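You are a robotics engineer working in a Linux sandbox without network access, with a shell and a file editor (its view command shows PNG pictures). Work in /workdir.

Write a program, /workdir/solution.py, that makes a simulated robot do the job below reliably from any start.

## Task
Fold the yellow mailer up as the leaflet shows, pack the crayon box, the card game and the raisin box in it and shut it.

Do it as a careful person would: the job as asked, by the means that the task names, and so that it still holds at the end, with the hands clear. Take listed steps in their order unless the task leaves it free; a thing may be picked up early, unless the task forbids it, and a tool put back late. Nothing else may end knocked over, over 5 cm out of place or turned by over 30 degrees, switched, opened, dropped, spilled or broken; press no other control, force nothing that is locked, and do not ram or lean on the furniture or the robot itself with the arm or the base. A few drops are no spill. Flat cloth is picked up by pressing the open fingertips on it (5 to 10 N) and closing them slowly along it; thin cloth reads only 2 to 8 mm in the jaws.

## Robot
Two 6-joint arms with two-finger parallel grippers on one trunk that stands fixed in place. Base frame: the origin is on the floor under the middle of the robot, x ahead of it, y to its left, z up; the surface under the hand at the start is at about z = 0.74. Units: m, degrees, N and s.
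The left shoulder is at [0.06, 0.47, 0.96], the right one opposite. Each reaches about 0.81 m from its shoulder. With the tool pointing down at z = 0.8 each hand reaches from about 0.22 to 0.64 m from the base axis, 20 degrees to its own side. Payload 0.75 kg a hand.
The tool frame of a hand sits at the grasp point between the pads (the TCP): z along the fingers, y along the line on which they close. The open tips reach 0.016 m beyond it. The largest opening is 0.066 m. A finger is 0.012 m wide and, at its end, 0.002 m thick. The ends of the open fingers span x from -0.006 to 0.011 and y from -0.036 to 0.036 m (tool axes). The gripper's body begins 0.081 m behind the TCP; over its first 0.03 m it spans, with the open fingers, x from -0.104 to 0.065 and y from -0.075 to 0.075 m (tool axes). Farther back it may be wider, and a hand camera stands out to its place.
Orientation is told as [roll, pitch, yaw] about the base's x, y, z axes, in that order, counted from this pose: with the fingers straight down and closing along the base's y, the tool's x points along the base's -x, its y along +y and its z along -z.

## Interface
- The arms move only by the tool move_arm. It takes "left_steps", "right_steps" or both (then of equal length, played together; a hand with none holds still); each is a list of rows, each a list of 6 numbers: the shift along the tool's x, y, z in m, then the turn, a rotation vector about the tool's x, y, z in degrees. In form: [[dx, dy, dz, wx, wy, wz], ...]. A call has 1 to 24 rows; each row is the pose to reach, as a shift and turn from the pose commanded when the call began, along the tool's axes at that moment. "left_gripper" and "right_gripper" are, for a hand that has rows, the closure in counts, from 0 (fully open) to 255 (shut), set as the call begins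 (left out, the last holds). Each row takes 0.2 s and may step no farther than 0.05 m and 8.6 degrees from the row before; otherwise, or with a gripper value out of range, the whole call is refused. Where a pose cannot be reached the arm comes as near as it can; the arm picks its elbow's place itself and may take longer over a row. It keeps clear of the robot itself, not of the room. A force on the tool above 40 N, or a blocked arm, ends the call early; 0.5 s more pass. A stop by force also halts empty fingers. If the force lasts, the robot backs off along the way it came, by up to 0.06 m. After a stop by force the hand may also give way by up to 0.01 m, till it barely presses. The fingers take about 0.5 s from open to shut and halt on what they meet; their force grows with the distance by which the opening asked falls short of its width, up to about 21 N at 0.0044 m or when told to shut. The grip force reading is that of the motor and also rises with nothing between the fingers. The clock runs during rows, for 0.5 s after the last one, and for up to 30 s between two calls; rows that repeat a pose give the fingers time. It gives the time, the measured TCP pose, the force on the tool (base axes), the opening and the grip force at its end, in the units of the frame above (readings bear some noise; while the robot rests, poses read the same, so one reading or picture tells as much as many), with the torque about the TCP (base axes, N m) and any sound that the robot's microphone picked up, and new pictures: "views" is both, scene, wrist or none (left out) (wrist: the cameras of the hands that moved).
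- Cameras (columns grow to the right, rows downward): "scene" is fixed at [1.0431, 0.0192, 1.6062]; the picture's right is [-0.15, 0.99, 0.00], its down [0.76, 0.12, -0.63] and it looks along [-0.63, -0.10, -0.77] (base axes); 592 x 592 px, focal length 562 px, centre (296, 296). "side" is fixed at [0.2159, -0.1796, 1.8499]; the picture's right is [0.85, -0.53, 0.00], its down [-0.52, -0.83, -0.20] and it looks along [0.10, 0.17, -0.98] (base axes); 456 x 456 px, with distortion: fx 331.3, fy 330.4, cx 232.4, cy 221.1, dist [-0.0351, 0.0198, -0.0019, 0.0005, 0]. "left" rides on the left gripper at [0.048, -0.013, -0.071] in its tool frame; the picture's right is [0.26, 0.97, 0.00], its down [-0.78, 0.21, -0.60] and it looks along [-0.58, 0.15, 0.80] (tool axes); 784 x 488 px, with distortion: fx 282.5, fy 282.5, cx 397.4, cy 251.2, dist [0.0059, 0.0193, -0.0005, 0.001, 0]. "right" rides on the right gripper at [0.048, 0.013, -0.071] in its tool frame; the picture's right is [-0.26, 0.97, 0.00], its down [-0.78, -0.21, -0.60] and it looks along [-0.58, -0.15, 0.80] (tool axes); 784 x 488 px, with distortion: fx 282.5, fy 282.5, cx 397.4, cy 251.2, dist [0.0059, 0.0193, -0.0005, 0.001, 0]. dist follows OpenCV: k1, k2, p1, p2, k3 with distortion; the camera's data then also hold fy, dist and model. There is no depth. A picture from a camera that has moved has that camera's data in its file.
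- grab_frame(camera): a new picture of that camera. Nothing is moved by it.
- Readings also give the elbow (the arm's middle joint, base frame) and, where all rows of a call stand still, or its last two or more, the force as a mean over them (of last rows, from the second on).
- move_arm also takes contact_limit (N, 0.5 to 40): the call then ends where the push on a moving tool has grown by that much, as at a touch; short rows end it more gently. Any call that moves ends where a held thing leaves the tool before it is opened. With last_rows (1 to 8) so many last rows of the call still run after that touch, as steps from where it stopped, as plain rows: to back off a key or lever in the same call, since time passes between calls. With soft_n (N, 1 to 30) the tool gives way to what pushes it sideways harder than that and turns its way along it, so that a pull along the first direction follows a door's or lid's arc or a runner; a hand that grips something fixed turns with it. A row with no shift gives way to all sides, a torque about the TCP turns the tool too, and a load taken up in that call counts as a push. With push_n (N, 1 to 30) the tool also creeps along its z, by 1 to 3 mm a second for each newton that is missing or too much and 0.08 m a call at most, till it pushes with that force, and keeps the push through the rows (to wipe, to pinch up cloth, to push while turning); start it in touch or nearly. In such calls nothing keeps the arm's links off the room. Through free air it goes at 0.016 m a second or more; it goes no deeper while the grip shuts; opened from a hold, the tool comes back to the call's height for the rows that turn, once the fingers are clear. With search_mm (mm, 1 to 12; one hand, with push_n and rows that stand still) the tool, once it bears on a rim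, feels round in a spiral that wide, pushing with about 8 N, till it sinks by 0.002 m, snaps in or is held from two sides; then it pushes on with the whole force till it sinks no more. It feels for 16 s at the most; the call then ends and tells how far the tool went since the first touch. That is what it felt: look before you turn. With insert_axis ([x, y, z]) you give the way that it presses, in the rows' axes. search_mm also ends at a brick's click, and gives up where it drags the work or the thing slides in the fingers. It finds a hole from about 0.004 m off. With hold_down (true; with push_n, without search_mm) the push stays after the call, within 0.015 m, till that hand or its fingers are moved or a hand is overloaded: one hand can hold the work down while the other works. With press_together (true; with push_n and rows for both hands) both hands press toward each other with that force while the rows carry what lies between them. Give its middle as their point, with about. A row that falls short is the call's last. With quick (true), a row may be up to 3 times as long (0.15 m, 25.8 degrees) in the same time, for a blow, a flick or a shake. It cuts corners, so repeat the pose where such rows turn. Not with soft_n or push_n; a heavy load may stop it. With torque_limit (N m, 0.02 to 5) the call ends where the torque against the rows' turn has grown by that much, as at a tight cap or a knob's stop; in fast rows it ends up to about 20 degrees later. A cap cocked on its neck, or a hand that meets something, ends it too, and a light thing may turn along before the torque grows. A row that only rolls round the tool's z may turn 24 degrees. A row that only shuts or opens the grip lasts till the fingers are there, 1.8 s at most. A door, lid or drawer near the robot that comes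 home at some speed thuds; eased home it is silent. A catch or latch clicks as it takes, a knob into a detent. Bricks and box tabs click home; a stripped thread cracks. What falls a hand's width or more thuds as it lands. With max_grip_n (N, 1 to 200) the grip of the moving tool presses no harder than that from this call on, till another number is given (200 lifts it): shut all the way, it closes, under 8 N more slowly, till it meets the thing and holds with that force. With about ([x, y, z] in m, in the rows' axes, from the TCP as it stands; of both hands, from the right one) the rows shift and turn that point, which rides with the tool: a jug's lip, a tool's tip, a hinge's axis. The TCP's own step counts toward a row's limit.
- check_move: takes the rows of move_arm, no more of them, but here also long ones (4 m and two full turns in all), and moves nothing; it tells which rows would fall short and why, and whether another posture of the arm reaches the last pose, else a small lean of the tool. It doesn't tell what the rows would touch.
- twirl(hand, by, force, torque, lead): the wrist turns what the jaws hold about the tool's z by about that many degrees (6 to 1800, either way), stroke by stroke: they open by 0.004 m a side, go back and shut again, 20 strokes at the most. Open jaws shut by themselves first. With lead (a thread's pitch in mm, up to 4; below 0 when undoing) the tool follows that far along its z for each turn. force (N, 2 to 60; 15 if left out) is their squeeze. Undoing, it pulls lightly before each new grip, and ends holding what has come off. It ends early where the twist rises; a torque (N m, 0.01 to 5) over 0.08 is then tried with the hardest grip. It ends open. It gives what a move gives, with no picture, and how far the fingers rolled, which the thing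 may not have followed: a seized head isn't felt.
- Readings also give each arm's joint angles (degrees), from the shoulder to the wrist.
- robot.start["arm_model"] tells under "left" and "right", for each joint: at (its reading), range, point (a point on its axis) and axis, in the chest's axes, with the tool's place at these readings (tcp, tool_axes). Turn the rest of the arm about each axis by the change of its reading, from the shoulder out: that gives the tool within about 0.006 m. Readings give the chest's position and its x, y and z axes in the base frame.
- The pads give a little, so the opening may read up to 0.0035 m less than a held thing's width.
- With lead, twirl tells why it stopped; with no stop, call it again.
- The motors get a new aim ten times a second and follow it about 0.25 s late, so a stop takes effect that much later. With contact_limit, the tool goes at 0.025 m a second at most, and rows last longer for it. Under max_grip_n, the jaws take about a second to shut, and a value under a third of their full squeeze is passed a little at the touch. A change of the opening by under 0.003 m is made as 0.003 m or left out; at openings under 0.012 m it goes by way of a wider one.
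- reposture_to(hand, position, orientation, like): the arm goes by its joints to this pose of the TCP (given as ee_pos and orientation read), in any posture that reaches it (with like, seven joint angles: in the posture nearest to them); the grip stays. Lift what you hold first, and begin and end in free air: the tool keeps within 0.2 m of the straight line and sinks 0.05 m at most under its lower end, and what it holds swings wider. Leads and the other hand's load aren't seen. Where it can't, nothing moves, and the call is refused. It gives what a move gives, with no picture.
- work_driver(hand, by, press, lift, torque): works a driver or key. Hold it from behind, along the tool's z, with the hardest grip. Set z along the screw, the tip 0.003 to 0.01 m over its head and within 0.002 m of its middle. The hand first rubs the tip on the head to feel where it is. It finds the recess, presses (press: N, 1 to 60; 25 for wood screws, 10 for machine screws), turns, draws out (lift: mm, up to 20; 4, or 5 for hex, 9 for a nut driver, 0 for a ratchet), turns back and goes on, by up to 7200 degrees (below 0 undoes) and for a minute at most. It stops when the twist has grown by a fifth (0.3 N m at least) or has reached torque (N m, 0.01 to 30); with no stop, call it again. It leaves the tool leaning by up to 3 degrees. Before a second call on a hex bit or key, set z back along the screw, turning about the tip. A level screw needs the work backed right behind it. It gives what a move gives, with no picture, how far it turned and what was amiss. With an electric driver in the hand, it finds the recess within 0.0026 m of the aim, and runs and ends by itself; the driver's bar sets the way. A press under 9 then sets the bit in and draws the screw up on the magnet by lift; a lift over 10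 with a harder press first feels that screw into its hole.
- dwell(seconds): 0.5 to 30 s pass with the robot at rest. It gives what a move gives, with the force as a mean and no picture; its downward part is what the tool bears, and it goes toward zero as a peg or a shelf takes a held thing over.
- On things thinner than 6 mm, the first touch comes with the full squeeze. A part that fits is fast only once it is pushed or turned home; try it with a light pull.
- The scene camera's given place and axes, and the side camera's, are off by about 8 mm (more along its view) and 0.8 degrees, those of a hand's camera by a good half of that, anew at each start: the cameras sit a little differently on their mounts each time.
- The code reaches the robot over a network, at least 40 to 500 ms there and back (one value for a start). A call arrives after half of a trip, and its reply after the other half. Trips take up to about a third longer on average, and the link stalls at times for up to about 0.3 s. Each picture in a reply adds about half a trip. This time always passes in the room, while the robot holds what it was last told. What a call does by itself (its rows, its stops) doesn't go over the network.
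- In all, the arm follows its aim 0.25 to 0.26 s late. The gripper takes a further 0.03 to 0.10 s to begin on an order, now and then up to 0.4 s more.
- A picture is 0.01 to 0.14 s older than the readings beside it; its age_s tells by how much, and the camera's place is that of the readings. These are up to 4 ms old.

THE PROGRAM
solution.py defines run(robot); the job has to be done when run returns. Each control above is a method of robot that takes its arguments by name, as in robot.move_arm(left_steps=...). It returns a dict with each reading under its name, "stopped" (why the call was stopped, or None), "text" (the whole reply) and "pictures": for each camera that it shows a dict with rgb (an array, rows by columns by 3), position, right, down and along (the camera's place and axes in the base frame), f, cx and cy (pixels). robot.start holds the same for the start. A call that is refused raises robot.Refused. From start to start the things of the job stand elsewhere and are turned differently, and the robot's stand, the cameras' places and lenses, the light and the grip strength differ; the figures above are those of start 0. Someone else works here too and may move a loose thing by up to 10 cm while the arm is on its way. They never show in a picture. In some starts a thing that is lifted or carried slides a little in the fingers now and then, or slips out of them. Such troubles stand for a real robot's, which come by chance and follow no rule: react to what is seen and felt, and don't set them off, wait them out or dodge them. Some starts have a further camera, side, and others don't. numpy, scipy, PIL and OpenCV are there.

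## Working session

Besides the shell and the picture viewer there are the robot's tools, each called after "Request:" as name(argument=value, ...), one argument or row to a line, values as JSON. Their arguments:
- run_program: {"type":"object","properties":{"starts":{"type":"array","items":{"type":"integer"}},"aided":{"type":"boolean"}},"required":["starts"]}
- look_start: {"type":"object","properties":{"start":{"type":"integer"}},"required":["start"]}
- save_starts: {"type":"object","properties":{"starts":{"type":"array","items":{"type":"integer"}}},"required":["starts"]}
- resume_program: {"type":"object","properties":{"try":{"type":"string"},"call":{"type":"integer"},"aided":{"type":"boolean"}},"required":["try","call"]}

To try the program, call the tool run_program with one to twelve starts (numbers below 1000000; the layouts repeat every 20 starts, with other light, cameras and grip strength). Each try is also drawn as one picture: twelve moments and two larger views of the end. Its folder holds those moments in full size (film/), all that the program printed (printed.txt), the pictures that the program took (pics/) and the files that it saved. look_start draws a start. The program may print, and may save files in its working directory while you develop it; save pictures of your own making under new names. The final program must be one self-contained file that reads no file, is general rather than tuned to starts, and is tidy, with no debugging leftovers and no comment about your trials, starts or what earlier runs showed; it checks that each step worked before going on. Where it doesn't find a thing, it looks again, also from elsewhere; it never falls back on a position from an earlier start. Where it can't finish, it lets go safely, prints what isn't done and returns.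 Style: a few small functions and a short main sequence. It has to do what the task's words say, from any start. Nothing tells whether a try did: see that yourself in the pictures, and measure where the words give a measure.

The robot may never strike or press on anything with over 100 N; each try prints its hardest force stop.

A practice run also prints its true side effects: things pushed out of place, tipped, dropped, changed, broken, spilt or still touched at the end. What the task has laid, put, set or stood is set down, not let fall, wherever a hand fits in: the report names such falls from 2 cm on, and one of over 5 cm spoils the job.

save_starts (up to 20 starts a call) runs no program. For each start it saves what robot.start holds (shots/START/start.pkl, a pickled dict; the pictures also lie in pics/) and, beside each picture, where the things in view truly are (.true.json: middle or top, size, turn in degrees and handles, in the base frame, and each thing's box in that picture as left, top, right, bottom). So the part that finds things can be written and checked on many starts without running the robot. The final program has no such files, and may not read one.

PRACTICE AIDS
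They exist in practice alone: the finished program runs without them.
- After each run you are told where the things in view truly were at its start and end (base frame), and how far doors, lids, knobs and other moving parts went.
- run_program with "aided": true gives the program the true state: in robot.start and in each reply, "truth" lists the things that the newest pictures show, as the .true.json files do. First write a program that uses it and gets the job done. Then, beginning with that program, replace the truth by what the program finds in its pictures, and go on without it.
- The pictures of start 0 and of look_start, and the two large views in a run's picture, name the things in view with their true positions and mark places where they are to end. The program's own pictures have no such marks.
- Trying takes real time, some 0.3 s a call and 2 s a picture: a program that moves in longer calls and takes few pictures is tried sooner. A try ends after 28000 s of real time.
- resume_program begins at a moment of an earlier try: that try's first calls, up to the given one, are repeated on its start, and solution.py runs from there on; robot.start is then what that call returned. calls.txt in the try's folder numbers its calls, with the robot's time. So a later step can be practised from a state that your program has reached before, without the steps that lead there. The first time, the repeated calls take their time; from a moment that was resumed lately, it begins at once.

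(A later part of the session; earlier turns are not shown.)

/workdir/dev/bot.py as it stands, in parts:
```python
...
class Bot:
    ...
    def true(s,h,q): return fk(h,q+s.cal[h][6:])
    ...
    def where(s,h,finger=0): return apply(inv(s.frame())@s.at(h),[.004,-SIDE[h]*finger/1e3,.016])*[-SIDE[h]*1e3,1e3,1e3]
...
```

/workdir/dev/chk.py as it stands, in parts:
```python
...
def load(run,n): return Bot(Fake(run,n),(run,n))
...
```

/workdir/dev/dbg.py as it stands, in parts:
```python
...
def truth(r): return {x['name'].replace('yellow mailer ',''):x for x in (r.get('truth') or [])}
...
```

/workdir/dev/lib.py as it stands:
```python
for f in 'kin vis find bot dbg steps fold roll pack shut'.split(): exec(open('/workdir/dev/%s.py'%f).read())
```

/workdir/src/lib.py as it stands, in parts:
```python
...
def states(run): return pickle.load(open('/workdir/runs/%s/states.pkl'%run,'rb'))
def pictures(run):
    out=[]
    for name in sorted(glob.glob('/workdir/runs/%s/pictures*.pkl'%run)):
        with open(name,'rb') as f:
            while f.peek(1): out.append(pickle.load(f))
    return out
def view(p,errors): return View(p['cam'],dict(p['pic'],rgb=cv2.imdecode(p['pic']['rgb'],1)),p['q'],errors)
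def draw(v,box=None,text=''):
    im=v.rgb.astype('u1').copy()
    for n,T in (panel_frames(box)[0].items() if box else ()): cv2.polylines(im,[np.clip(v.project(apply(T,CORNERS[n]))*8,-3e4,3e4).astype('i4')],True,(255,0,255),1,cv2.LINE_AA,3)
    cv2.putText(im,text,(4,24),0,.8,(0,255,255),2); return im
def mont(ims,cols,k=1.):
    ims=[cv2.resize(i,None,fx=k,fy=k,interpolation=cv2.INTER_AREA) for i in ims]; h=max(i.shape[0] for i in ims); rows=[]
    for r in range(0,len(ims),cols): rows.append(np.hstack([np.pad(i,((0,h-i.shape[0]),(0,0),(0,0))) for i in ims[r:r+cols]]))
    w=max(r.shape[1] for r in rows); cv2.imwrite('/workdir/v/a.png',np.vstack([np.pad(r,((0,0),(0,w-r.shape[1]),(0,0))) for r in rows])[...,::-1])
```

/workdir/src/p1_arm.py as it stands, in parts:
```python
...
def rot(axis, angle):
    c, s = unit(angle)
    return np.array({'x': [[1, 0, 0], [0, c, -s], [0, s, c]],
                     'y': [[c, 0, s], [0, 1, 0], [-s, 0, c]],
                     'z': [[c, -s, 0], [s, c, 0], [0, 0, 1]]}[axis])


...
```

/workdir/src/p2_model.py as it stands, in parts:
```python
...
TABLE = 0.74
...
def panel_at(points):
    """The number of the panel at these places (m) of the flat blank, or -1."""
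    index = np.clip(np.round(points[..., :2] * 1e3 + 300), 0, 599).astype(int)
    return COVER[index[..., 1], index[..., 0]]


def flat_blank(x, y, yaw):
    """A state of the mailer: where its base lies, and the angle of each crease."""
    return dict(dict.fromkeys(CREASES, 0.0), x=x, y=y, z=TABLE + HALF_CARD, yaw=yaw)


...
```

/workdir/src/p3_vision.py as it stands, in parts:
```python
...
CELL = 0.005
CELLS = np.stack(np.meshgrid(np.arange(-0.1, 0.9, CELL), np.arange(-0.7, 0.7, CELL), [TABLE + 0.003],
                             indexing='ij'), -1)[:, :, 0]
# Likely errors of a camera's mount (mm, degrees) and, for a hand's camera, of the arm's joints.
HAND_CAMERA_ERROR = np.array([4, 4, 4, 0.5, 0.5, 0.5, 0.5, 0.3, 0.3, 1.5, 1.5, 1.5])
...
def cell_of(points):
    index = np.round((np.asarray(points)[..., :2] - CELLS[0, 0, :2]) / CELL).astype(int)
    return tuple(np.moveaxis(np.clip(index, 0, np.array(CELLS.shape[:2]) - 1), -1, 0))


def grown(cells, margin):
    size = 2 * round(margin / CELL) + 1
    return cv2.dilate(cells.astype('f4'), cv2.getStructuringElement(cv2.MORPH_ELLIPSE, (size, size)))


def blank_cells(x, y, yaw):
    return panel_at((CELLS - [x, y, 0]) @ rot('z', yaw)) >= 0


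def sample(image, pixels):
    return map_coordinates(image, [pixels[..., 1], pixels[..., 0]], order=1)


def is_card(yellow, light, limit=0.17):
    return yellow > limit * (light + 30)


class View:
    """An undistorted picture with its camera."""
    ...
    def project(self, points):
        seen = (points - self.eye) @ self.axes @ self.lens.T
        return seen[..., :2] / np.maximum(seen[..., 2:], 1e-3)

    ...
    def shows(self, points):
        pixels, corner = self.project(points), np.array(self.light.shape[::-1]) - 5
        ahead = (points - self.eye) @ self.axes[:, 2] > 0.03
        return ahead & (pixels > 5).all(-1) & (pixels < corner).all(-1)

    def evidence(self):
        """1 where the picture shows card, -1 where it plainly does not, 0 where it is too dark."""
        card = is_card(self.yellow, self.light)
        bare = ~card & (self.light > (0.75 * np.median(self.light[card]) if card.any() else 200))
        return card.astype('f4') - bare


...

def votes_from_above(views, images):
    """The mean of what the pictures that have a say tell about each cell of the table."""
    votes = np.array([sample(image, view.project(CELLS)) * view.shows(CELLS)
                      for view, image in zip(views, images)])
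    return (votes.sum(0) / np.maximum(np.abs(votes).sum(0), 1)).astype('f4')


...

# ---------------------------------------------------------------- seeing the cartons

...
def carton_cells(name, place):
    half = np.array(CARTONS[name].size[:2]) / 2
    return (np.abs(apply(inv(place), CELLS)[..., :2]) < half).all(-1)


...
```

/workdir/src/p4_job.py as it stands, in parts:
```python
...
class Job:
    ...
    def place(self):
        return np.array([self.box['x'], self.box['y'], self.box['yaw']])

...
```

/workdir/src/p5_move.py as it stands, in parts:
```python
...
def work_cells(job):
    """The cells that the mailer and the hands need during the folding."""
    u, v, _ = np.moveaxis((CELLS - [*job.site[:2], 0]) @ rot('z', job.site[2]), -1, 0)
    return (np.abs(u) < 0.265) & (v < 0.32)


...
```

```bash
cd /workdir/src; cat shim.py mk lib.py mock.py clear.py e.py; cat ../dev/mont; ls ../runs | tail -20; df -h /workdir | tail -1
```

```text
# ---- debugging shim
import pickle,sys,copy,time,traceback
class D: n=0; truth={}; job=None; states={}; looks=[]; pend=[]; part=0; size=0; log=None; trace=None
NAMES={'front':'front wall','back':'back wall','lid':'lid','tuck':'tuck flap'}
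for _h in HANDS: NAMES.update({_h+' '+a:_h+' '+b for a,b in (('front_ear','front ear'),('back_ear','back ear'),('wing','lid wing'),('outer','outer wall'),('top','wall top'),('inner','inner wall'))})
def tbox(T):
    out={n:T[k]['now'] for n,k in NAMES.items() if k in T}
    if 'yellow mailer' in T: m=T['yellow mailer']; out.update(x=m['centre'][0],y=m['centre'][1],yaw=m['yaw'],tilt=m['tilt'])
    return out
def who():
    f=sys._getframe(2); n=[]
    while f: n.append((f.f_code.co_name,f.f_lineno-f.f_code.co_firstlineno)); f=f.f_back
    return '<'.join(['%s:%d'%x for x in n if x[0][0] not in '_<' and x[0] not in('move','fly','play','jaws','attempt','crease','wait','views_from','fixed_views')][:2])
def say(*a):
    for f in (D.log,D.trace): print(D.n,*a,file=f,flush=True)
def _call(s,name,_f=Arms.call,**k):
    try: r=_f(s,name,**k)
    except Mishap as m: say('REFUSED',m); raise
    D.n+=1; old=tbox(D.truth); oi={n:D.truth.get(n) for n in CARTONS}
    D.truth.update({x['name'].replace('yellow mailer ',''):x for x in r.get('truth') or []}); t=tbox(D.truth)
    for c,p in (r.get('pictures') or {}).items():
        jpg=cv2.imencode('.jpg',p['rgb'],[cv2.IMWRITE_JPEG_QUALITY,93,cv2.IMWRITE_JPEG_SAMPLING_FACTOR,cv2.IMWRITE_JPEG_SAMPLING_FACTOR_444])[1]; D.size+=len(jpg)
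        with open('pictures%d.pkl'%(D.size//3e7),'ab') as f: pickle.dump(dict(n=D.n,cam=c,pic=dict(p,rgb=jpg),q=s.joints(c) if c in HANDS else None,truth=t,items={n:D.truth.get(n) for n in CARTONS}),f)
    ch=' '.join('%s=%.0f'%(abbr(n),t[n]) for n in CREASES if n in t and round(t[n])!=round(old.get(n,0)))
    if any(t.get(n)!=old.get(n) for n in('x','y','yaw','tilt')): ch+=' @%.0f,%.0f,%.0f,t%s'%(t['x']*1e3,t['y']*1e3,t['yaw'],t['tilt'])
    for n,o in oi.items():
        i=D.truth.get(n)
        if i and (not o or (i['centre'],i['yaw'])!=(o['centre'],o['yaw'])): ch+=' %s%s,%s,t%s'%(n[:4],[round(x*1e3) for x in i['centre']],i['yaw'],i['tilt'])
    if name!='grab_frame' or ch:
        lag=''
        for h in HANDS:
            if D.job and D.job.box and (h+'_steps' in k or k.get('hand')==h):
                H=D.job.hands[h]; lag+=' %s%s'%(h[0],(H.local(H.at()[:3,3])-H.local(H.goal()[:3,3])).round().astype(int).tolist())+('w%.1f'%H.opening() if h+'_gripper' in k else '')
        print(D.n,who(),lag.replace(', ',','),'|',ch,r.get('heard') or '',file=D.trace,flush=True)
    if r.get('stopped') or 'short' in r['text']: say('STOP',who(),r.get('stopped'),[l[:200] for l in r['text'].split('\n') if 'short' in l])
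    return r
Arms.call=_call
def keep(j,**extra):
    D.states[D.n]=copy.deepcopy(dict(job={k:v for k,v in vars(j).items() if k not in('arms','hands','views')},arm={h:vars(a) for h,a in j.arms.arm.items()},
        arms=dict(clicks=j.arms.clicks,unsure=j.arms.unsure),bearing={h:x.bearing for h,x in j.hands.items()},truth=D.truth,
        reading={k:v for k,v in j.arms.reading.items() if k not in('pictures','text','arm_model','truth')},**extra))
    D.states[D.n]['job']['leaflet']=np.packbits(j.leaflet)
def compare(j,keys):
    t=tbox(D.truth); b=j.box
    return ' '.join('%s=%.0f(%.0f)'%(abbr(n),b[n],t.get(n,np.nan)) for n in CREASES if n in keys or abs(b[n]-t.get(n,b[n]))>8 or n in('front','back') and b[n]>5)+' @%.0f,%.0f,%.1f (%.0f,%.0f,%.0f)'%(b['x']*1e3,b['y']*1e3,b['yaw'],t.get('x',0)*1e3,t.get('y',0)*1e3,t.get('yaw',0))
def _look(j,expected=None,_f=Job.look,**k):
    before=dict(j.box); _f(j,expected,**k); say('  look',compare(j,expected or {})); keep(j,before=before,expected=expected)
Job.look=_look
def _survey(j,_f=Job.survey):
    _f(j); say('survey',compare(j,()),'z%.1f'%(j.floor*1e3),{h[0]:j.errors[h][6:].round(1).tolist() for h in HANDS}); keep(j)
    print('bias',{h:a.bias.round(2) for h,a in j.arms.arm.items()},file=D.trace)
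Job.survey=_survey
def _attempt(j,what,action,done,*a,_f=Job.attempt,**k):
    def _act():
        say(what,'t=%.0f'%j.arms.reading['time_s'])
        try: action()
        except Mishap as m: say('  MISHAP',m,[x.name for x in traceback.extract_tb(sys.exc_info()[2])][2:6]); raise
    return _f(j,what,_act,done,*a,**k)
Job.attempt=_attempt
def _hmove(h,*a,_f=Hand.move,**k):
    r=_f(h,*a,**k); keep(h.job); return r
Hand.move=_hmove
def restore(j,s):
    vars(j).update(s['job']); j.leaflet=np.unpackbits(j.leaflet)[:CELLS[...,0].size].reshape(CELLS.shape[:2])>0; vars(j.arms).update(s['arms']); D.truth=s['truth']
    for h in HANDS: vars(j.arms.arm[h]).update(s['arm'][h]); j.hands[h].bearing=s['bearing'][h]
def _init(j,robot,_f=Job.__init__):
    s=RESUME and pickle.load(open('/workdir/runs/%s/states.pkl'%RESUME[0],'rb'))[RESUME[1]]
    if s: robot.start={**s['reading'],'pictures':{},**robot.start}
    _f(j,robot); D.job=j
    if s: restore(j,s); D.n=RESUME[1]
Job.__init__=_init
RESUME=None; steps=None
def run(robot,_f=run):
    D.log,D.trace=open('log.txt','w'),open('trace.txt','w'); t0=time.time()
    try: steps(Job(robot)) if steps else _f(robot)
    except (Failure,Mishap) as e: say('FAILURE',e); print('FAILURE',e)
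    finally:
        say('end t=%.0f real=%.0f cpu=%.0f'%(D.job.arms.reading['time_s'],time.time()-t0,time.process_time())); pickle.dump(D.states,open('states.pkl','wb'))
#!/bin/bash
# mk            -> final program;  mk dbg [exp.py] -> with debugging shim
cd /workdir/src; if [ -z "$1" ]; then cat p?_*.py; else cat p?_*.py clear.py shim.py $2; fi > ../solution.py; python -m py_compile ../solution.py; rm -rf ../__pycache__
import sys,pickle,glob,time
for f in sorted(glob.glob('/workdir/src/p?_*.py')): exec(compile(open(f).read(),f,'exec'))
exec(open('/workdir/src/clear.py').read()); np.set_printoptions(suppress=True,precision=1,linewidth=170)
def states(run): return pickle.load(open('/workdir/runs/%s/states.pkl'%run,'rb'))
def pictures(run):
    out=[]
    for name in sorted(glob.glob('/workdir/runs/%s/pictures*.pkl'%run)):
        with open(name,'rb') as f:
            while f.peek(1): out.append(pickle.load(f))
    return out
def view(p,errors): return View(p['cam'],dict(p['pic'],rgb=cv2.imdecode(p['pic']['rgb'],1)),p['q'],errors)
def draw(v,box=None,text=''):
    im=v.rgb.astype('u1').copy()
    for n,T in (panel_frames(box)[0].items() if box else ()): cv2.polylines(im,[np.clip(v.project(apply(T,CORNERS[n]))*8,-3e4,3e4).astype('i4')],True,(255,0,255),1,cv2.LINE_AA,3)
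    cv2.putText(im,text,(4,24),0,.8,(0,255,255),2); return im
def mont(ims,cols,k=1.):
    ims=[cv2.resize(i,None,fx=k,fy=k,interpolation=cv2.INTER_AREA) for i in ims]; h=max(i.shape[0] for i in ims); rows=[]
    for r in range(0,len(ims),cols): rows.append(np.hstack([np.pad(i,((0,h-i.shape[0]),(0,0),(0,0))) for i in ims[r:r+cols]]))
    w=max(r.shape[1] for r in rows); cv2.imwrite('/workdir/v/a.png',np.vstack([np.pad(r,((0,0),(0,w-r.shape[1]),(0,0))) for r in rows])[...,::-1])
# offline run with an ideal robot: checks reach and the clearance of free moves
import sys,pickle,glob
for f in sorted(glob.glob('/workdir/src/p?_*.py')): exec(compile(open(f).read(),f,'exec'))
exec(open('/workdir/src/clear.py').read())
TR=pickle.load(open('/workdir/dev/truth.pkl','rb'))
class Fake:
    class Refused(Exception): pass
    def __init__(s,n): s.start=pickle.load(open('/workdir/shots/%d/start.pkl'%n,'rb'))
Arms.joints=lambda s,h,_j=Arms.joints:_j(s,h) if s.arm[h].target is None else s.arm[h].target
N=[0,0]; W=dict(left=66,right=66); SEEN={}
def _call(s,name,**k):
    N[0]+=1; N[1]+=k.get('seconds',0); return dict(stopped=None,text='',pictures={})
Arms.call=_call
Arms.opening=lambda s,h:W[h]
def _jaws(s,h,o,**k):
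    W[h]=o if k.get('max_grip_n')!=8 else 50
    if k.get('max_grip_n')==4: s.clicks+=2
Arms.jaws=_jaws
def _pinch(s,what): W[s.name]=2
Hand.pinch=_pinch
check_hold=lambda *a:None
def who():
    f=sys._getframe(2); n=[]
    while f: n.append(f.f_code.co_name); f=f.f_back
    return '<'.join([x for x in n if x not in('move','fly','<lambda>','attempt','<listcomp>','crease')][:3])
def _move(s,ways,grip=None,push=None,step=30,turn=5.5,rest=1,by_joints=False,free=False,views=None,**o):
    paths=s.plan(ways,step/1e3,turn,by_joints); W.update(grip or {}); w=who(); N[0]+=1; N[1]+=.2*len(list(paths.values())[0])+.8
    for h,p in paths.items():
        m=np.minimum(np.array(p)-LIMITS[0],LIMITS[1]-np.array(p)).min(0)
        if m.min()<8: note(w,'%s.j%d'%(h[0],m.argmin()),m.min())
        if not by_joints and np.abs(np.diff(p,axis=0)).max()>25: note(w,h[0]+'.jump',-np.abs(np.diff(p,axis=0)).max())
        if not by_joints and min(q[4] for q in p)<0: note(w,h[0]+'.neg',min(q[4] for q in p))
    for i in range(1,len(list(paths.values())[0])):
        P={h:fk(h,paths[h][i] if h in paths else s.arm[h].target) for h in HANDS}
        for k,d in gaps(P,W,JOB.box,[h for h in paths if not JOB.hands[h].bearing] if free or w.startswith('withdraw') else []).items():
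            if d<(20 if k=='hands' else 8) and not(i<3 and w.startswith('withdraw')): note(w,k,d)
    for h,p in paths.items(): s.arm[h].target=p[-1]
    return dict(pictures={})
def note(w,k,d): SEEN.setdefault(w,{}); SEEN[w][k]=min(SEEN[w].get(k,1e9),d)
Arms.move=_move; Arms.renew_command=lambda s,h:None
def _attempt(s,what,action,done,expected=None,tries=3):
    try: action()
    except Mishap as m: print('!!',what,m,sys.exc_info()[2].tb_next.tb_next and __import__('traceback').extract_tb(sys.exc_info()[2])[2:4])
    s.box.update(expected or {})
    for h in sorted(s.hands.values(),key=lambda h:h.bearing):
        try: h.withdraw()
        except Mishap as m: print('!! withdraw',what,m)
    s.look(expected)
    if SEEN: print(what,'|',' | '.join(w.split('<fold_tray')[0]+': '+' '.join('%s=%.0f'%kv for kv in v.items()) for w,v in SEEN.items()))
    SEEN.clear()
Job.attempt=_attempt
def _look(s,e=None): s.box.update(e or {}); s.views_from(LOOKOUT)
Job.look=_look
find_carton=lambda v,n,f:JOB.cartons.get(n)
def new(n=0,site=(.3,0,-90)):
    global JOB
    JOB=Job(Fake(n)); JOB.site=np.array(site,float); JOB.box=flat_blank(*site); JOB.leaflet=CELLS[...,0]>.65
    JOB.cartons={k:pose([x,y,TABLE],rot('z',20)) for k,(x,y) in zip(CARTONS,((.35,.38),(.3,-.38),(.45,-.38)))}; JOB.look(); SEEN.clear(); return JOB
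if __name__=='__main__':
    j=new(0,eval(sys.argv[1]) if len(sys.argv)>1 else (.3,0,-90)); fold_tray(j); j.box['x']-=.02
    for n in CARTONS: j.attempt(n,lambda:pack(j,n),None); j.packed[n]=pose([j.box['x'],j.box['y']+(.033 if n[1]=='r' else -.033),TABLE]); j.cartons.pop(n)
    close_up(j); print(N)
from scipy.spatial import cKDTree
def _box(x,y,z,d=10):
    g=np.stack(np.meshgrid(*[np.linspace(a,b,max(2,int((b-a)/d)+1)) for a,b in (x,y,z)]),-1).reshape(-1,3)
    return g[(np.isclose(g,[x[0],y[0],z[0]])|np.isclose(g,[x[1],y[1],z[1]])).any(1)]
import functools
@functools.lru_cache(None)
def hand_parts(h,w):
    w=w/2; f=[]
    for z in np.arange(16,-81,-6):
        a=min(6+.38*(16-z),27); t=min(2+.31*(16-z),24)
        f+=[(x+3*(z>0),s*(w+y),z) for x in np.linspace(-a,a,5) for y in (0,t) for s in (1,-1)]
    f=np.array(f)
    P={'tip':f[f[:,2]>-14],'fing':f[f[:,2]<=-14],'rail':_box((-35,35),(-75,75),(-111,-81)),'d405':_box((-104,-35),(-23,23),(-125,-81)),
       'cam':_box((32,65),(-13*SIDE[h]-15,-13*SIDE[h]+15),(-95,-64)),'wrist':_box((-35,35),(-35,35),(-235,-111),14)}
    return np.vstack(list(P.values()))/1e3,np.concatenate([[k]*len(v) for k,v in P.items()])
_G=np.argwhere(COVER[::4,::4]>=0)[:,::-1]*4; _GL=COVER[_G[:,1],_G[:,0]]
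def abbr(n): return ''.join(w[0] for w in n.replace('_',' ').split()).upper() if ' ' in n else n
@functools.lru_cache(4)
def card_tree(items):
    C=np.zeros((len(_G),3))
    for i,T in enumerate(panel_frames(dict(items))[0].values()): C[_GL==i]=apply(T,np.c_[(_G[_GL==i]-300)/1e3,np.zeros((_GL==i).sum())])
    return cKDTree(C)
def gaps(poses,W,box,free=HANDS,skip=()):
    out={}; P={}
    for h,T in poses.items():
        p,names=hand_parts(h,round(W[h])); P[h]=p=apply(T,p)
        out[h[0]+'~plate']=np.hypot(np.maximum(p[:,0]-.175,0),np.maximum(p[:,2]-.833,0)).min()*1e3
        if h in free:
            d,i=card_tree(tuple(box.items())).query(p,distance_upper_bound=.015); d[np.isin(names,skip)]=np.inf; j=d.argmin()
            if d[j]<1: out['%s.%s~%s'%(h[0],names[j],abbr(list(PANELS)[_GL[i[j]]]))]=d[j]*1e3
    if len(P)==2: out['hands']=cKDTree(P['left']).query(P['right'],distance_upper_bound=.03)[0].min()*1e3
    return out
RESUME=('071_start0',87)
def trial(job,du,P,step,lean,tilt,grip=0):
    H=job.hands; T={n:h.tip((150,0,3),lean,tilt,180) for n,h in H.items()}; A=job.arms; d=np.array([0,du/1e3,0]); y=tbox(D.truth)['y']
    A.fly({h:raised(T[h],.025) for h in H},grip=dict.fromkeys(H,grip))
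    A.move({h:raised(T[h],-.003) for h in H},step=12); A.move({h:raised(T[h],-.001) for h in H},push={h:(0,0,-P) for h in H})
    A.move({h:pose(d)@raised(T[h],-.001) for h in H},step=step,push={h:(0,.35*P*np.sign(du),-P) for h in H}); lag=[round((A.at(h)-A.goal(h))[1,3]*1e3) for h in H]
    A.move({h:[A.at(h),raised(A.at(h),.03)] for h in H},step=15); A.call('grab_frame',camera='scene')
    say('drag',du,P,step,lean,tilt,grip,'moved %.0f'%((tbox(D.truth)['y']-y)*1e3),lag)
def steps(job):
    for a in ((30,4,20,15,0),(-30,9,20,15,0),(30,4,4,15,0),(-30,4,20,0,0),(30,4,20,0,12),(-30,4,20,0,0,30),(30,2,20,15,0),(-30,4,20,30,0)): trial(job,*a)
    job.look()
#!/usr/bin/env python3
# mont cols scale files...
import sys
from PIL import Image, ImageDraw
c=int(sys.argv[1]); k=float(sys.argv[2]); fs=sys.argv[3:]
ims=[Image.open(f).convert('RGB') for f in fs]; ims=[i.resize((int(i.width*k),int(i.height*k)),Image.LANCZOS) for i in ims]
w=max(i.width for i in ims); h=max(i.height for i in ims)
W=Image.new('RGB',(w*c,h*((len(ims)+c-1)//c)))
for n,(i,f) in enumerate(zip(ims,fs)):
    ImageDraw.Draw(i).text((3,3),f.split('/')[-1],fill=(255,0,0)); W.paste(i,((n%c)*w,(n//c)*h))
W.save('/workdir/v/a.png')
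056_start16
057_start16
058_start16
059_start16
060_start16
061_start16
062_start16
063_start16
064_start16
065_start16
066_start16
067_start16
068_start16
069_start16
070_start17
070_start3
071_start0
071_start3
071_start9
072_start0
/dev/vda        252G  2.8G   79G   4% /
```

```bash
cd /workdir/runs; ls 071_start0 071_start0/film 069_start16 069_start16/film; cat 071_start0/log.txt; cat 071_start3/log.txt; cat 071_start9/log.txt
```

```text
069_start16:
calls.txt
film
film.png
log.pkl
pics
printed.txt
solution.py

069_start16/film:
00_961s.png
01_962s.png
02_973s.png
03_975s.png
04_980s.png
05_983s.png
06_986s.png
07_988s.png
08_992s.png
09_993s.png
10_1010s.png
11_1011s.png

071_start0:
calls.txt
film
film.png
log.txt
pics
pictures0.pkl
printed.txt
solution.py
states.pkl
trace.txt

071_start0/film:
00_0s.png
01_54s.png
02_98s.png
03_130s.png
04_191s.png
05_280s.png
06_419s.png
07_505s.png
08_628s.png
09_726s.png
10_849s.png
11_910s.png
13 survey  @370,-102,-65.5 (373,-103,-65) z741.8 {'l': [-1.1, -0.1, 0.2, 2.8, -0.2, 0.7], 'r': [-0.9, -0.1, -0.1, 2.2, 1.8, -0.3]}
13 clearing the crayon box away t=32
25 STOP withdraw:10<withdraw:3 None ["right hand out of reach, approached as far as the arm can: row 7 (row 7: the arm would meet the robot's body; short by 0.016 m and 0.0 degrees)"]
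30   look  @370,-102,-65.4 (373,-103,-65)
30 sliding the blank t=66
41   look  @334,-50,-75.2 (338,-52,-75)
41 sliding the blank t=91
53   look  @318,-22,-82.6 (320,-22,-82)
53 sliding the blank t=116
64   look  @306,-7,-87.0 (309,-8,-87)
64 sliding the blank t=138
76   look  @303,-1,-88.6 (305,-2,-88)
87 survey  @303,-0,-88.6 (305,-2,-88) z741.0 {'l': [-1.1, -0.0, 0.3, 2.8, -0.2, 0.7], 'r': [-0.9, -0.1, -0.1, 2.2, 1.8, -0.4]}
87 folding the left back_ear t=190
107   look LBE=-0(0) @301,-3,-88.9 (304,-5,-89)
107 folding the left back_ear t=236
128   look LBE=2(3) @300,-5,-89.1 (303,-6,-89)
128 folding the left back_ear t=280
149   look LBE=28(28) @302,-4,-89.8 (305,-6,-89)
149 folding the left back_ear t=323
171   look LBE=97(95) @300,-7,-89.6 (303,-9,-89)
171 folding the right back_ear t=375
192   look RBE=-0(0) @299,-6,-89.2 (302,-8,-89)
192 folding the right back_ear t=419
212   look RBE=7(7) @299,-4,-88.4 (303,-6,-88)
212 folding the right back_ear t=461
233   look RBE=27(26) @299,-3,-88.4 (302,-5,-88)
233 folding the right back_ear t=504
254   look RBE=97(93) @298,-2,-88.4 (301,-4,-88)
254 folding the back t=554
274   look back=-0(6) @282,-3,-94.0 (284,-5,-94)
274 folding the back t=628
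293   look back=47(47) RBE=97(89) @281,-0,-93.5 (283,-2,-93)
293 sliding the blank t=700
305   look back=42(47) RBE=97(89) @375,-2,-88.8 (378,-3,-88)
305 sliding the blank t=726
318   look back=42(47) RBE=97(89) @394,-2,-90.5 (397,-3,-90)
318 folding the front t=751
345   look front=-0(0) back=42(42) RBE=97(89) @395,2,-88.1 (398,1,-88)
345 folding the front t=805
371   look front=-0(0) back=42(42) RBE=97(89) @397,5,-85.7 (401,4,-85)
371 folding the front t=857
397   look front=-0(0) back=42(42) RBE=97(89) @399,8,-84.2 (402,7,-84)
397 FAILURE folding the front did not work
397 end t=910 real=925 cpu=41
13 survey  @307,-9,-99.6 (310,-9,-100) z740.5 {'l': [1.0, -0.1, 0.0, -2.4, 1.3, -0.6], 'r': [-0.6, -0.1, 0.3, 1.0, 1.2, 0.2]}
13 sliding the blank t=38
24   look  @299,-1,-94.8 (302,-1,-95)
24 sliding the blank t=69
36   look  @293,1,-92.3 (296,2,-92)
47 survey  @293,1,-92.3 (296,2,-92) z740.7 {'l': [1.0, -0.1, 0.0, -2.3, 1.4, -0.6], 'r': [-0.6, -0.1, 0.3, 1.1, 1.2, 0.2]}
47 clearing the crayon box away t=132
60   look  @293,1,-92.3 (296,2,-92)
60 clearing the card game away t=162
75   look  @293,1,-92.3 (296,2,-92)
75 clearing the raisin box away t=199
75   MISHAP there is no room to grip the raisin box ['park', 'carry', 'pick_up']
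78   look  @293,1,-92.3 (296,2,-92)
78 clearing the raisin box away t=204
78   MISHAP there is no room to grip the raisin box ['park', 'carry', 'pick_up']
81   look  @293,1,-92.3 (296,2,-92)
81 clearing the raisin box away t=208
81   MISHAP there is no room to grip the raisin box ['park', 'carry', 'pick_up']
84   look  @293,1,-92.3 (296,2,-92)
84 clearing the raisin box away t=212
84   MISHAP there is no room to grip the raisin box ['park', 'carry', 'pick_up']
87   look  @293,1,-92.3 (296,2,-92)
87 clearing the raisin box away t=216
87   MISHAP there is no room to grip the raisin box ['park', 'carry', 'pick_up']
90   look  @293,1,-92.3 (296,2,-92)
90 FAILURE clearing the raisin box away did not work
90 end t=220 real=213 cpu=27
13 survey  @265,79,-91.0 (267,78,-91) z742.6 {'l': [1.2, -0.3, 0.1, -3.7, 0.8, -1.9], 'r': [-0.5, -0.0, -0.3, 1.5, 1.7, -1.7]}
13 clearing the card game away t=32
18 STOP pick_up:17<carry:2 stopped in row 3 (right hand): the held thing left the tool; the commanded pose is now the measured one []
18   MISHAP stopped in row 3 (right hand): the held thing left the tool; the commanded pose is now the measured one ['park', 'carry', 'pick_up', '_hmove']
27   look  @264,79,-90.9 (267,78,-91)
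27 clearing the card game away t=64
42   look  @264,79,-90.9 (267,78,-91)
42 clearing the raisin box away t=95
53   MISHAP there is no free place for the raisin box ['park', 'carry', 'deliver']
61   look  @264,79,-90.9 (267,78,-91)
61 clearing the raisin box away t=134
72   MISHAP there is no free place for the raisin box ['park', 'carry', 'deliver']
79   look  @264,79,-90.9 (267,78,-91)
79 clearing the raisin box away t=172
90   MISHAP there is no free place for the raisin box ['park', 'carry', 'deliver']
97   look  @264,79,-90.9 (267,78,-91)
97 clearing the raisin box away t=210
108   MISHAP there is no free place for the raisin box ['park', 'carry', 'deliver']
116   look  @264,79,-90.9 (267,78,-91)
116 clearing the raisin box away t=250
119   MISHAP the raisin box is not where it was ['park', 'carry', 'pick_up']
127   look  @264,79,-90.9 (267,78,-91)
127 FAILURE clearing the raisin box away did not work
127 end t=274 real=249 cpu=27
```

View /workdir/start0/pics/000_scene.png

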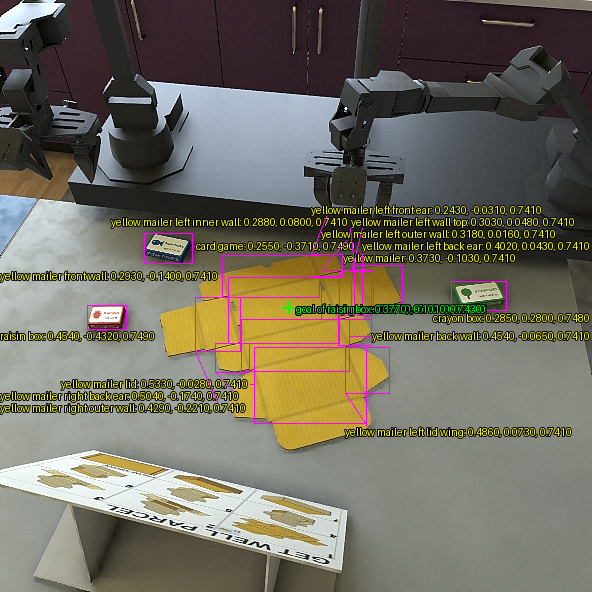

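```bash
cd /workdir/src; cat > t.py <<'E'
exec(open('lib.py').read())
TR=pickle.load(open('/workdir/dev/truth.pkl','rb'))
print(type(TR), TR[3].keys() if isinstance(TR[3],dict) else [x['name'] for x in TR[3]])
ims=[]
for run,n in (('071_start3',75),('071_start9',42),('071_start0',87)):
    s=states(run)[n]; j=s['job']; L=np.unpackbits(j['leaflet'])[:CELLS[...,0].size].reshape(CELLS.shape[:2])>0
    im=np.zeros(L.shape+(3,),'u1'); im[L]=255; im[blank_cells(j['box']['x'],j['box']['y'],j['box']['yaw'])]=(255,200,0)
    for k,p in j['cartons'].items(): im[carton_cells(k,p)]=(255,0,0)
    print(run,j['site'],{k:v for k,v in s['truth'].items() if 'leaf' in k})
    ims.append(cv2.resize(im,None,fx=2,fy=2,interpolation=0))
    P=[p for p in pictures(run) if p['cam']=='scene'][0]; v=view(P,j['errors'])
    top=np.stack([sample(v.rgb[...,c],v.project(CELLS)) for c in range(3)],-1).astype('u1'); ims.append(cv2.resize(top,None,fx=2,fy=2))
mont(ims,2)
E
python t.py
```

```text
<class 'dict'> dict_keys(['yellow mailer', 'crayon box', 'yellow mailer inside', 'card game', 'raisin box', 'yellow mailer right inner wall', 'yellow mailer right back ear', 'yellow mailer right wall top', 'yellow mailer right lid wing', 'yellow mailer right outer wall', 'yellow mailer front wall', 'yellow mailer left front ear', 'yellow mailer left outer wall', 'yellow mailer left wall top', 'yellow mailer right front ear', 'yellow mailer back wall'])
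071_start3 [  0.3   0.  -90. ] {'leaflet': {'name': 'leaflet', 'centre': [0.777, 0.086, 0.873], 'size': [0.42, 0.193, 0.265], 'yaw': -88.0, 'tilt': 0, 'foot_top_z': [0.74, 1.005]}}
071_start9 [   0.3   -0.1 -102. ] {}
071_start0 [  0.3   0.  -90. ] {}
```

View /workdir/v/a.png

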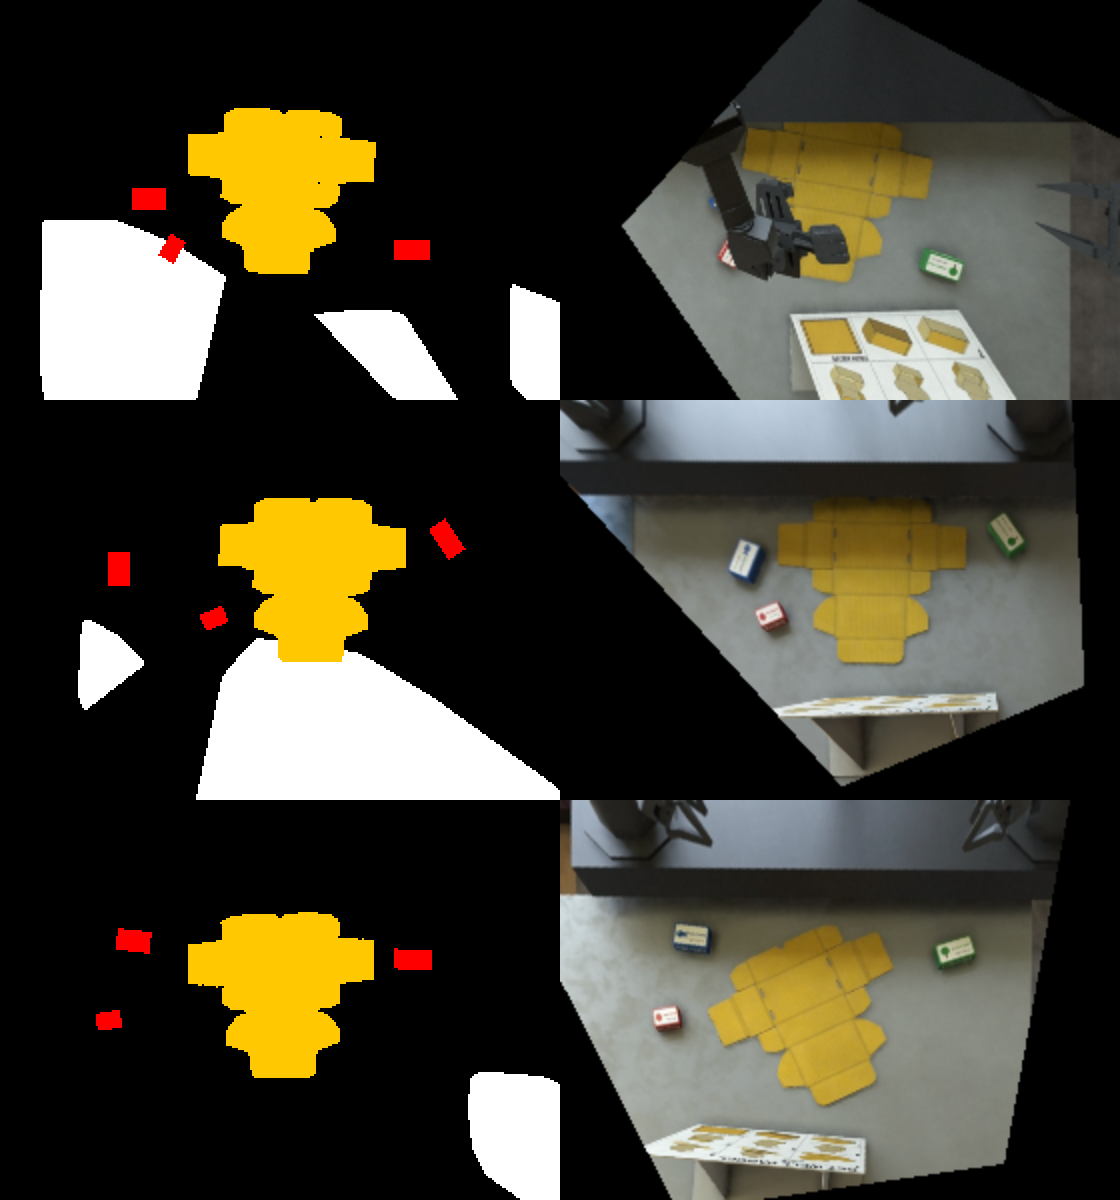

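```bash
cd /workdir/src; cat > t.py <<'E'
exec(open('lib.py').read())
TR=pickle.load(open('/workdir/dev/truth.pkl','rb'))
for n in range(20):
    t=TR[n]; print(n,' | '.join('%s %d,%d,%d'%(k[:4],t[k]['centre'][0]*1e3,t[k]['centre'][1]*1e3,t[k]['yaw']) for k in ('yellow mailer','crayon box','card game','raisin box','leaflet') if k in t), t.get('leaflet',{}).get('size'))
ims=[]
for run in ('071_start3','071_start0'):
    j=states(run)[13]['job']
    P=[p for p in pictures(run) if p['n']<=13]
    ims+=[draw(view(p,j['errors']),None,str(i)) for i,p in enumerate(P) if i in (0,1,2,4,6,8,10,11,14)]
mont(ims,3,.45)
E
python t.py
```

```text
0 yell 373,-103,-65 | cray 285,280,108 | card 255,-371,83 | rais 454,-432,100 None
1 yell 297,-1,-112 | cray 231,279,15 | card 225,-329,-58 | rais 421,-370,61 None
2 yell 303,27,-87 | cray 398,423,151 | card 283,-342,83 | rais 567,-177,-57 None
3 yell 310,-9,-100 | cray 559,247,-109 | card 413,-280,49 | rais 525,-274,-29 None
4 yell 267,53,-87 | cray 384,382,67 | card 338,-318,-125 | rais 435,-309,-94 None
5 yell 306,16,-91 | cray 295,349,131 | card 327,-329,75 | rais 545,-326,-33 None
6 yell 338,-107,-76 | cray 606,119,8 | card 588,-311,124 | rais 496,-445,-109 None
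7 yell 323,-15,-64 | cray 550,311,-83 | card 479,-306,-117 | rais 337,-317,166 None
8 yell 323,-35,-111 | cray 410,299,-139 | card 430,-316,-33 | rais 517,-446,-147 None
9 yell 267,78,-91 | cray 246,414,-144 | card 313,-228,-21 | rais 448,-166,113 None
10 yell 251,-51,-72 | cray 493,281,102 | card 475,-212,-38 | rais 387,-406,-136 None
11 yell 254,-16,-112 | cray 417,402,21 | card 294,-364,-20 | rais 453,-304,40 None
12 yell 403,85,-35 | cray 273,314,160 | card 404,-192,153 | rais 292,-419,-159 None
13 yell 367,6,37 | cray 382,331,-28 | card 444,-310,25 | rais 457,-162,-160 None
14 yell 286,-207,-104 | cray 478,149,-173 | card 238,-524,126 | rais 453,-454,-52 None
15 yell 358,79,-105 | cray 355,440,179 | card 525,-183,63 | rais 428,-269,51 None
16 yell 350,145,146 | cray 357,363,-25 | card 551,-341,-67 | rais 368,-368,21 None
17 yell 310,70,-109 | cray 268,429,149 | card 309,-238,167 | rais 447,-254,-57 None
18 yell 379,28,-133 | cray 286,387,-1 | card 306,-326,-35 | rais 410,-293,162 None
19 yell 307,51,-115 | cray 319,377,-26 | card 305,-220,-122 | rais 459,-206,16 None
```

View /workdir/v/a.png

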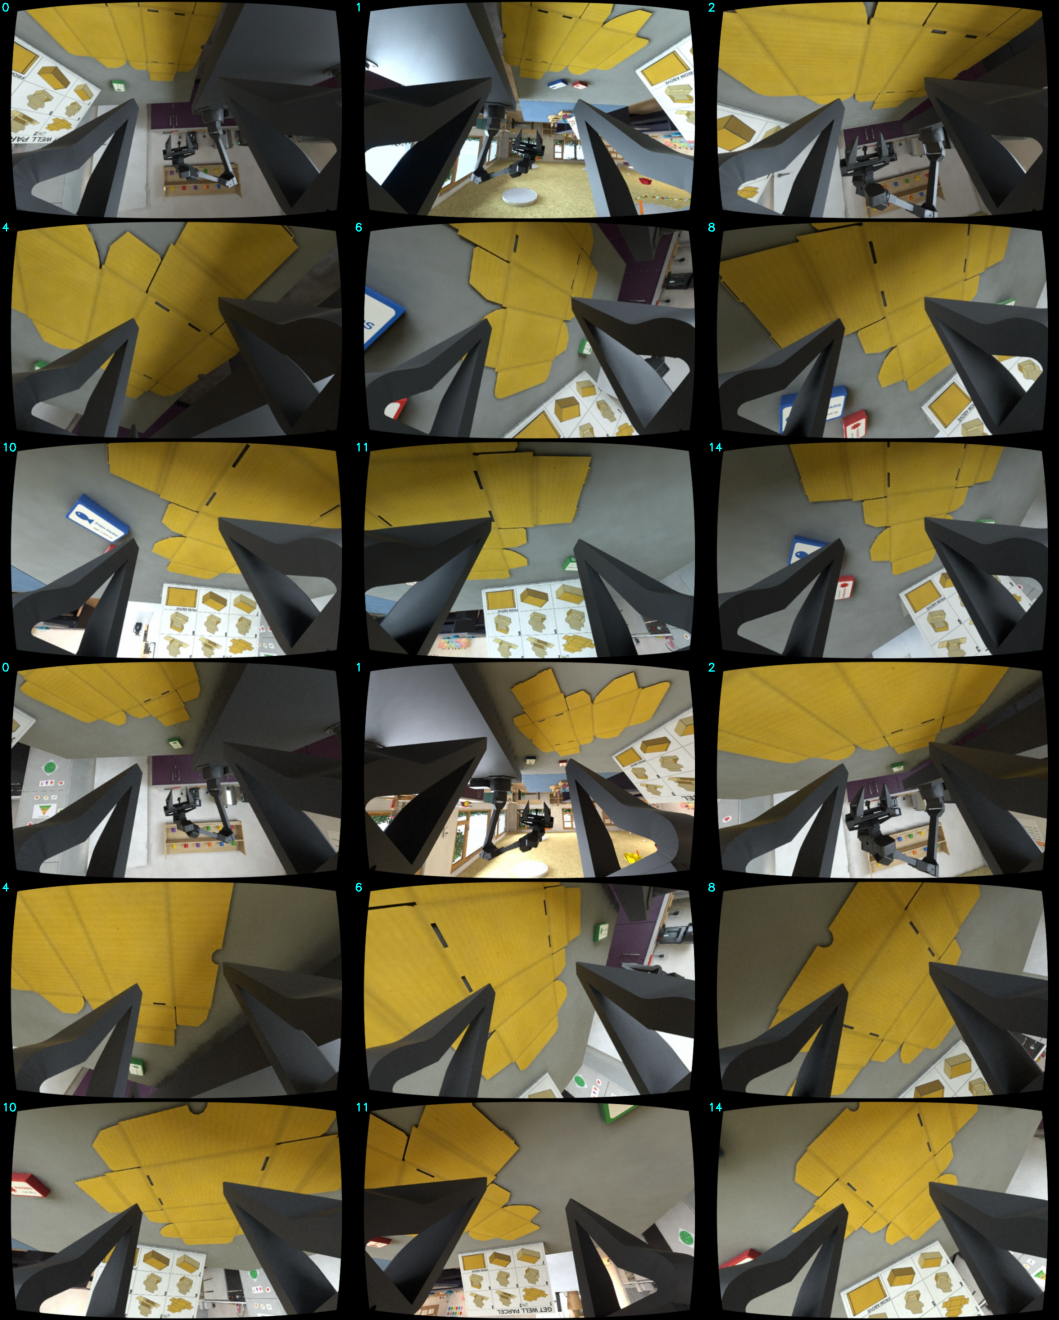

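```bash
cd /workdir/src; cat > t.py <<'E'
exec(open('lib.py').read())
def rises(views):
    out=[]
    for view in views:
        pixels=view.project(CELLS); pale=np.log(sample(view.rgb.min(-1),pixels)+10)
        plain=view.shows(CELLS)&~is_card(sample(view.yellow,pixels),sample(view.light,pixels))
        out.append(np.where(plain[2:]&plain[:-2],np.clip((pale[2:]-pale[:-2])/0.3,-1,1),np.nan))
    out=np.array(out)
    return np.pad(np.nansum(out,0)/((~np.isnan(out)).sum(0)+2),((1,1),(0,0))).astype('f4')
def find_leaflet(views):
    r=rises(views); best=(0,None)
    offsets=np.moveaxis(np.mgrid[-60:61,-60:61],0,-1)*CELL
    for yaw in range(-40,41):
        depth,along=np.moveaxis(np.abs(offsets@rot('z',yaw)[:2,:2]),-1,0)
        pattern=np.clip(1-depth/CELL,0,1)*(2*(along<.21)-(along<.26)*1.)
        score=cv2.filter2D(r,-1,pattern/pattern.clip(0).sum(),borderType=cv2.BORDER_CONSTANT)*(CELLS[...,0]>.45)
        if score.max()>best[0]: best=score.max(),(*CELLS.reshape(-1,3)[score.argmax(),:2],yaw)
    return best,r
ims=[]
for run in ('071_start3','071_start9','071_start0','070_start17'):
    S=states(run); j=S[min(S)]['job']
    V=[view(p,j['errors']) for p in pictures(run) if p['n']<=min(S)]
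    t=time.time(); b,r=find_leaflet(V); print(run,b,time.time()-t)
    ims.append(cv2.resize(np.dstack([(128+127*r).astype('u1')]*3),None,fx=2,fy=2))
mont(ims,2)
E
python t.py; grep -h -i leaflet /workdir/runs/*/printed.txt | head -5; python - <<'E'
import json,glob
for n in range(20):
    for f in glob.glob('/workdir/shots/%d/**/*.true.json'%n,recursive=True):
        d=json.load(open(f)); d=d if isinstance(d,list) else list(d.values())[0]
        for x in d:
            if 'leaf' in str(x): print(n,x)
E
```

```text
071_start3 (np.float32(0.61272067), (np.float64(0.6750000000000007), np.float64(0.08000000000000074), 2)) 0.7682032585144043
071_start9 (np.float32(0.5268893), (np.float64(0.6400000000000007), np.float64(0.18000000000000083), 2)) 0.754502534866333
071_start0 (np.float32(0.46365294), (np.float64(0.7350000000000008), np.float64(-0.13999999999999946), -6)) 0.7440364360809326
070_start17 (np.float32(0.6500747), (np.float64(0.6000000000000006), np.float64(-0.04999999999999938), -21)) 0.7582471370697021Traceback (most recent call last):
  File "<stdin>", line 5, in <module>
TypeError: 'float' object is not iterable
```

View /workdir/v/a.png

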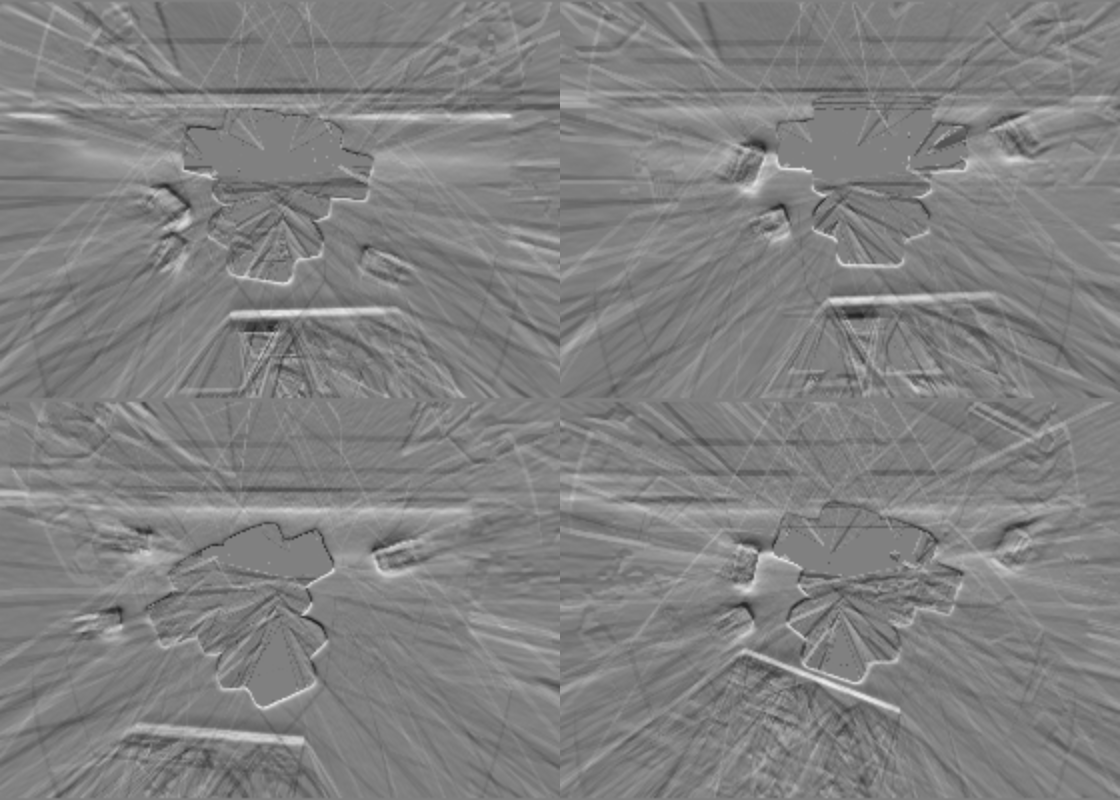

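```bash
cd /workdir/src; python - <<'E'
s=open('p3_vision.py').read()
a=s.index('def find_leaflet'); b=s.index('# ---------------------------------------------------------------- seeing the cartons')
s=s[:a]+'''def find_leaflet(views):
    """The cells that the leaflet stands over, told by the white edge of its foot."""
    rises, counts = np.zeros((2, *CELLS.shape[:2]), 'f4')
    for view in views:
        pixels = view.project(CELLS)
        pale = np.log(sample(view.rgb.min(-1), pixels) + 10)
        plain = view.shows(CELLS) & ~is_card(sample(view.yellow, pixels), sample(view.light, pixels))
        counts[1:-1] += plain[2:] & plain[:-2]
        rises[1:-1] += (plain[2:] & plain[:-2]) * np.clip((pale[2:] - pale[:-2]) / 0.3, -1, 1)
    best = 0.2, np.zeros(rises.shape, bool)
    for yaw in range(-40, 41):
        depth, along = np.abs(axes_of(NEARBY, 0, 0, yaw))
        pattern = np.clip(1 - depth / CELL, 0, 1) * (2 * (along < 0.21) - (along < 0.26))
        score, x, y = best_match(rises / (counts + 2) * (CELLS[..., 0] > 0.45), pattern)
        if score > best[0]:
            depth, along = axes_of(CELLS, x, y, yaw)
            best = score, (depth > 0) & (np.abs(along) < 0.215)
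    return best[1]


'''+s[b:]
a=s.index('def votes_from_above'); b=s.index('def find_leaflet')
s=s[:a]+'''def best_match(cells, pattern):
    """How well a pattern matches a map of the table at best, and at which x and y."""
    score = cv2.filter2D(cells.astype('f4'), -1, pattern / pattern.clip(0).sum(),
                         borderType=cv2.BORDER_CONSTANT)
    return score.max(), *CELLS.reshape(-1, 3)[score.argmax(), :2]


def find_blank(views):
    """Where the flat blank lies, or None."""
    votes = np.array([sample(view.evidence(), view.project(CELLS)) * view.shows(CELLS)
                      for view in views])
    votes, matches = votes.sum(0) / np.maximum(np.abs(votes).sum(0), 1), []
    for yaw in range(-270, 90, 4):
        shape = panel_at(NEARBY @ rot('z', yaw)) >= 0
        matches.append((*best_match(votes, 2 * shape - grown(shape, 0.02)), yaw))
    score, *place = max(matches)
    return flat_blank(*place) if score > 0.3 else None


'''+s[b:]
s=s.replace('''CELLS = np.stack(np.meshgrid(np.arange(-0.1, 0.9, CELL), np.arange(-0.7, 0.7, CELL), [TABLE + 0.003],
                             indexing='ij'), -1)[:, :, 0]
''','''CELLS = np.moveaxis(np.mgrid[-20:180, -140:140, :1][..., 0], 0, -1) * CELL + [0, 0, TABLE + 0.003]
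NEARBY = np.moveaxis(np.mgrid[-62:63, -62:63, :1][..., 0], 0, -1) * CELL
''')
s=s.replace('''def blank_cells(''','''def axes_of(cells, x, y, yaw):
    """How far cells lie along the two axes of a frame at this place."""
    return np.moveaxis((cells - [x, y, 0]) @ rot('z', yaw), -1, 0)[:2]


def blank_cells(''')
open('p3_vision.py','w').write(s)
s=open('p5_move.py').read()
s=s.replace("u, v, _ = np.moveaxis((CELLS - [*job.site[:2], 0]) @ rot('z', job.site[2]), -1, 0)","u, v = axes_of(CELLS, *job.site)")
open('p5_move.py','w').write(s)
E
cat > t.py <<'E'
exec(open('lib.py').read())
TR=pickle.load(open('/workdir/dev/truth.pkl','rb'))
ims=[]
for n in range(20):
    st=pickle.load(open('/workdir/shots/%d/start.pkl'%n,'rb'))
    v=View('scene',st['pictures']['scene'],None,{'scene':np.zeros(6)})
    top=np.stack([sample(v.rgb[...,c],v.project(CELLS)) for c in range(3)],-1).astype('u1')
    for x in (.5,.6,.7): top[cell_of([x,0])[0],::4]=(255,0,0)
    top[::4,140]=(255,0,0)
    top=np.ascontiguousarray(top[50:190,10:270]); cv2.putText(top,str(n),(2,135),0,.6,(0,255,255),2); ims.append(top)
mont(ims,4,1.2)
E
python t.py
```

```text
(no output)
```

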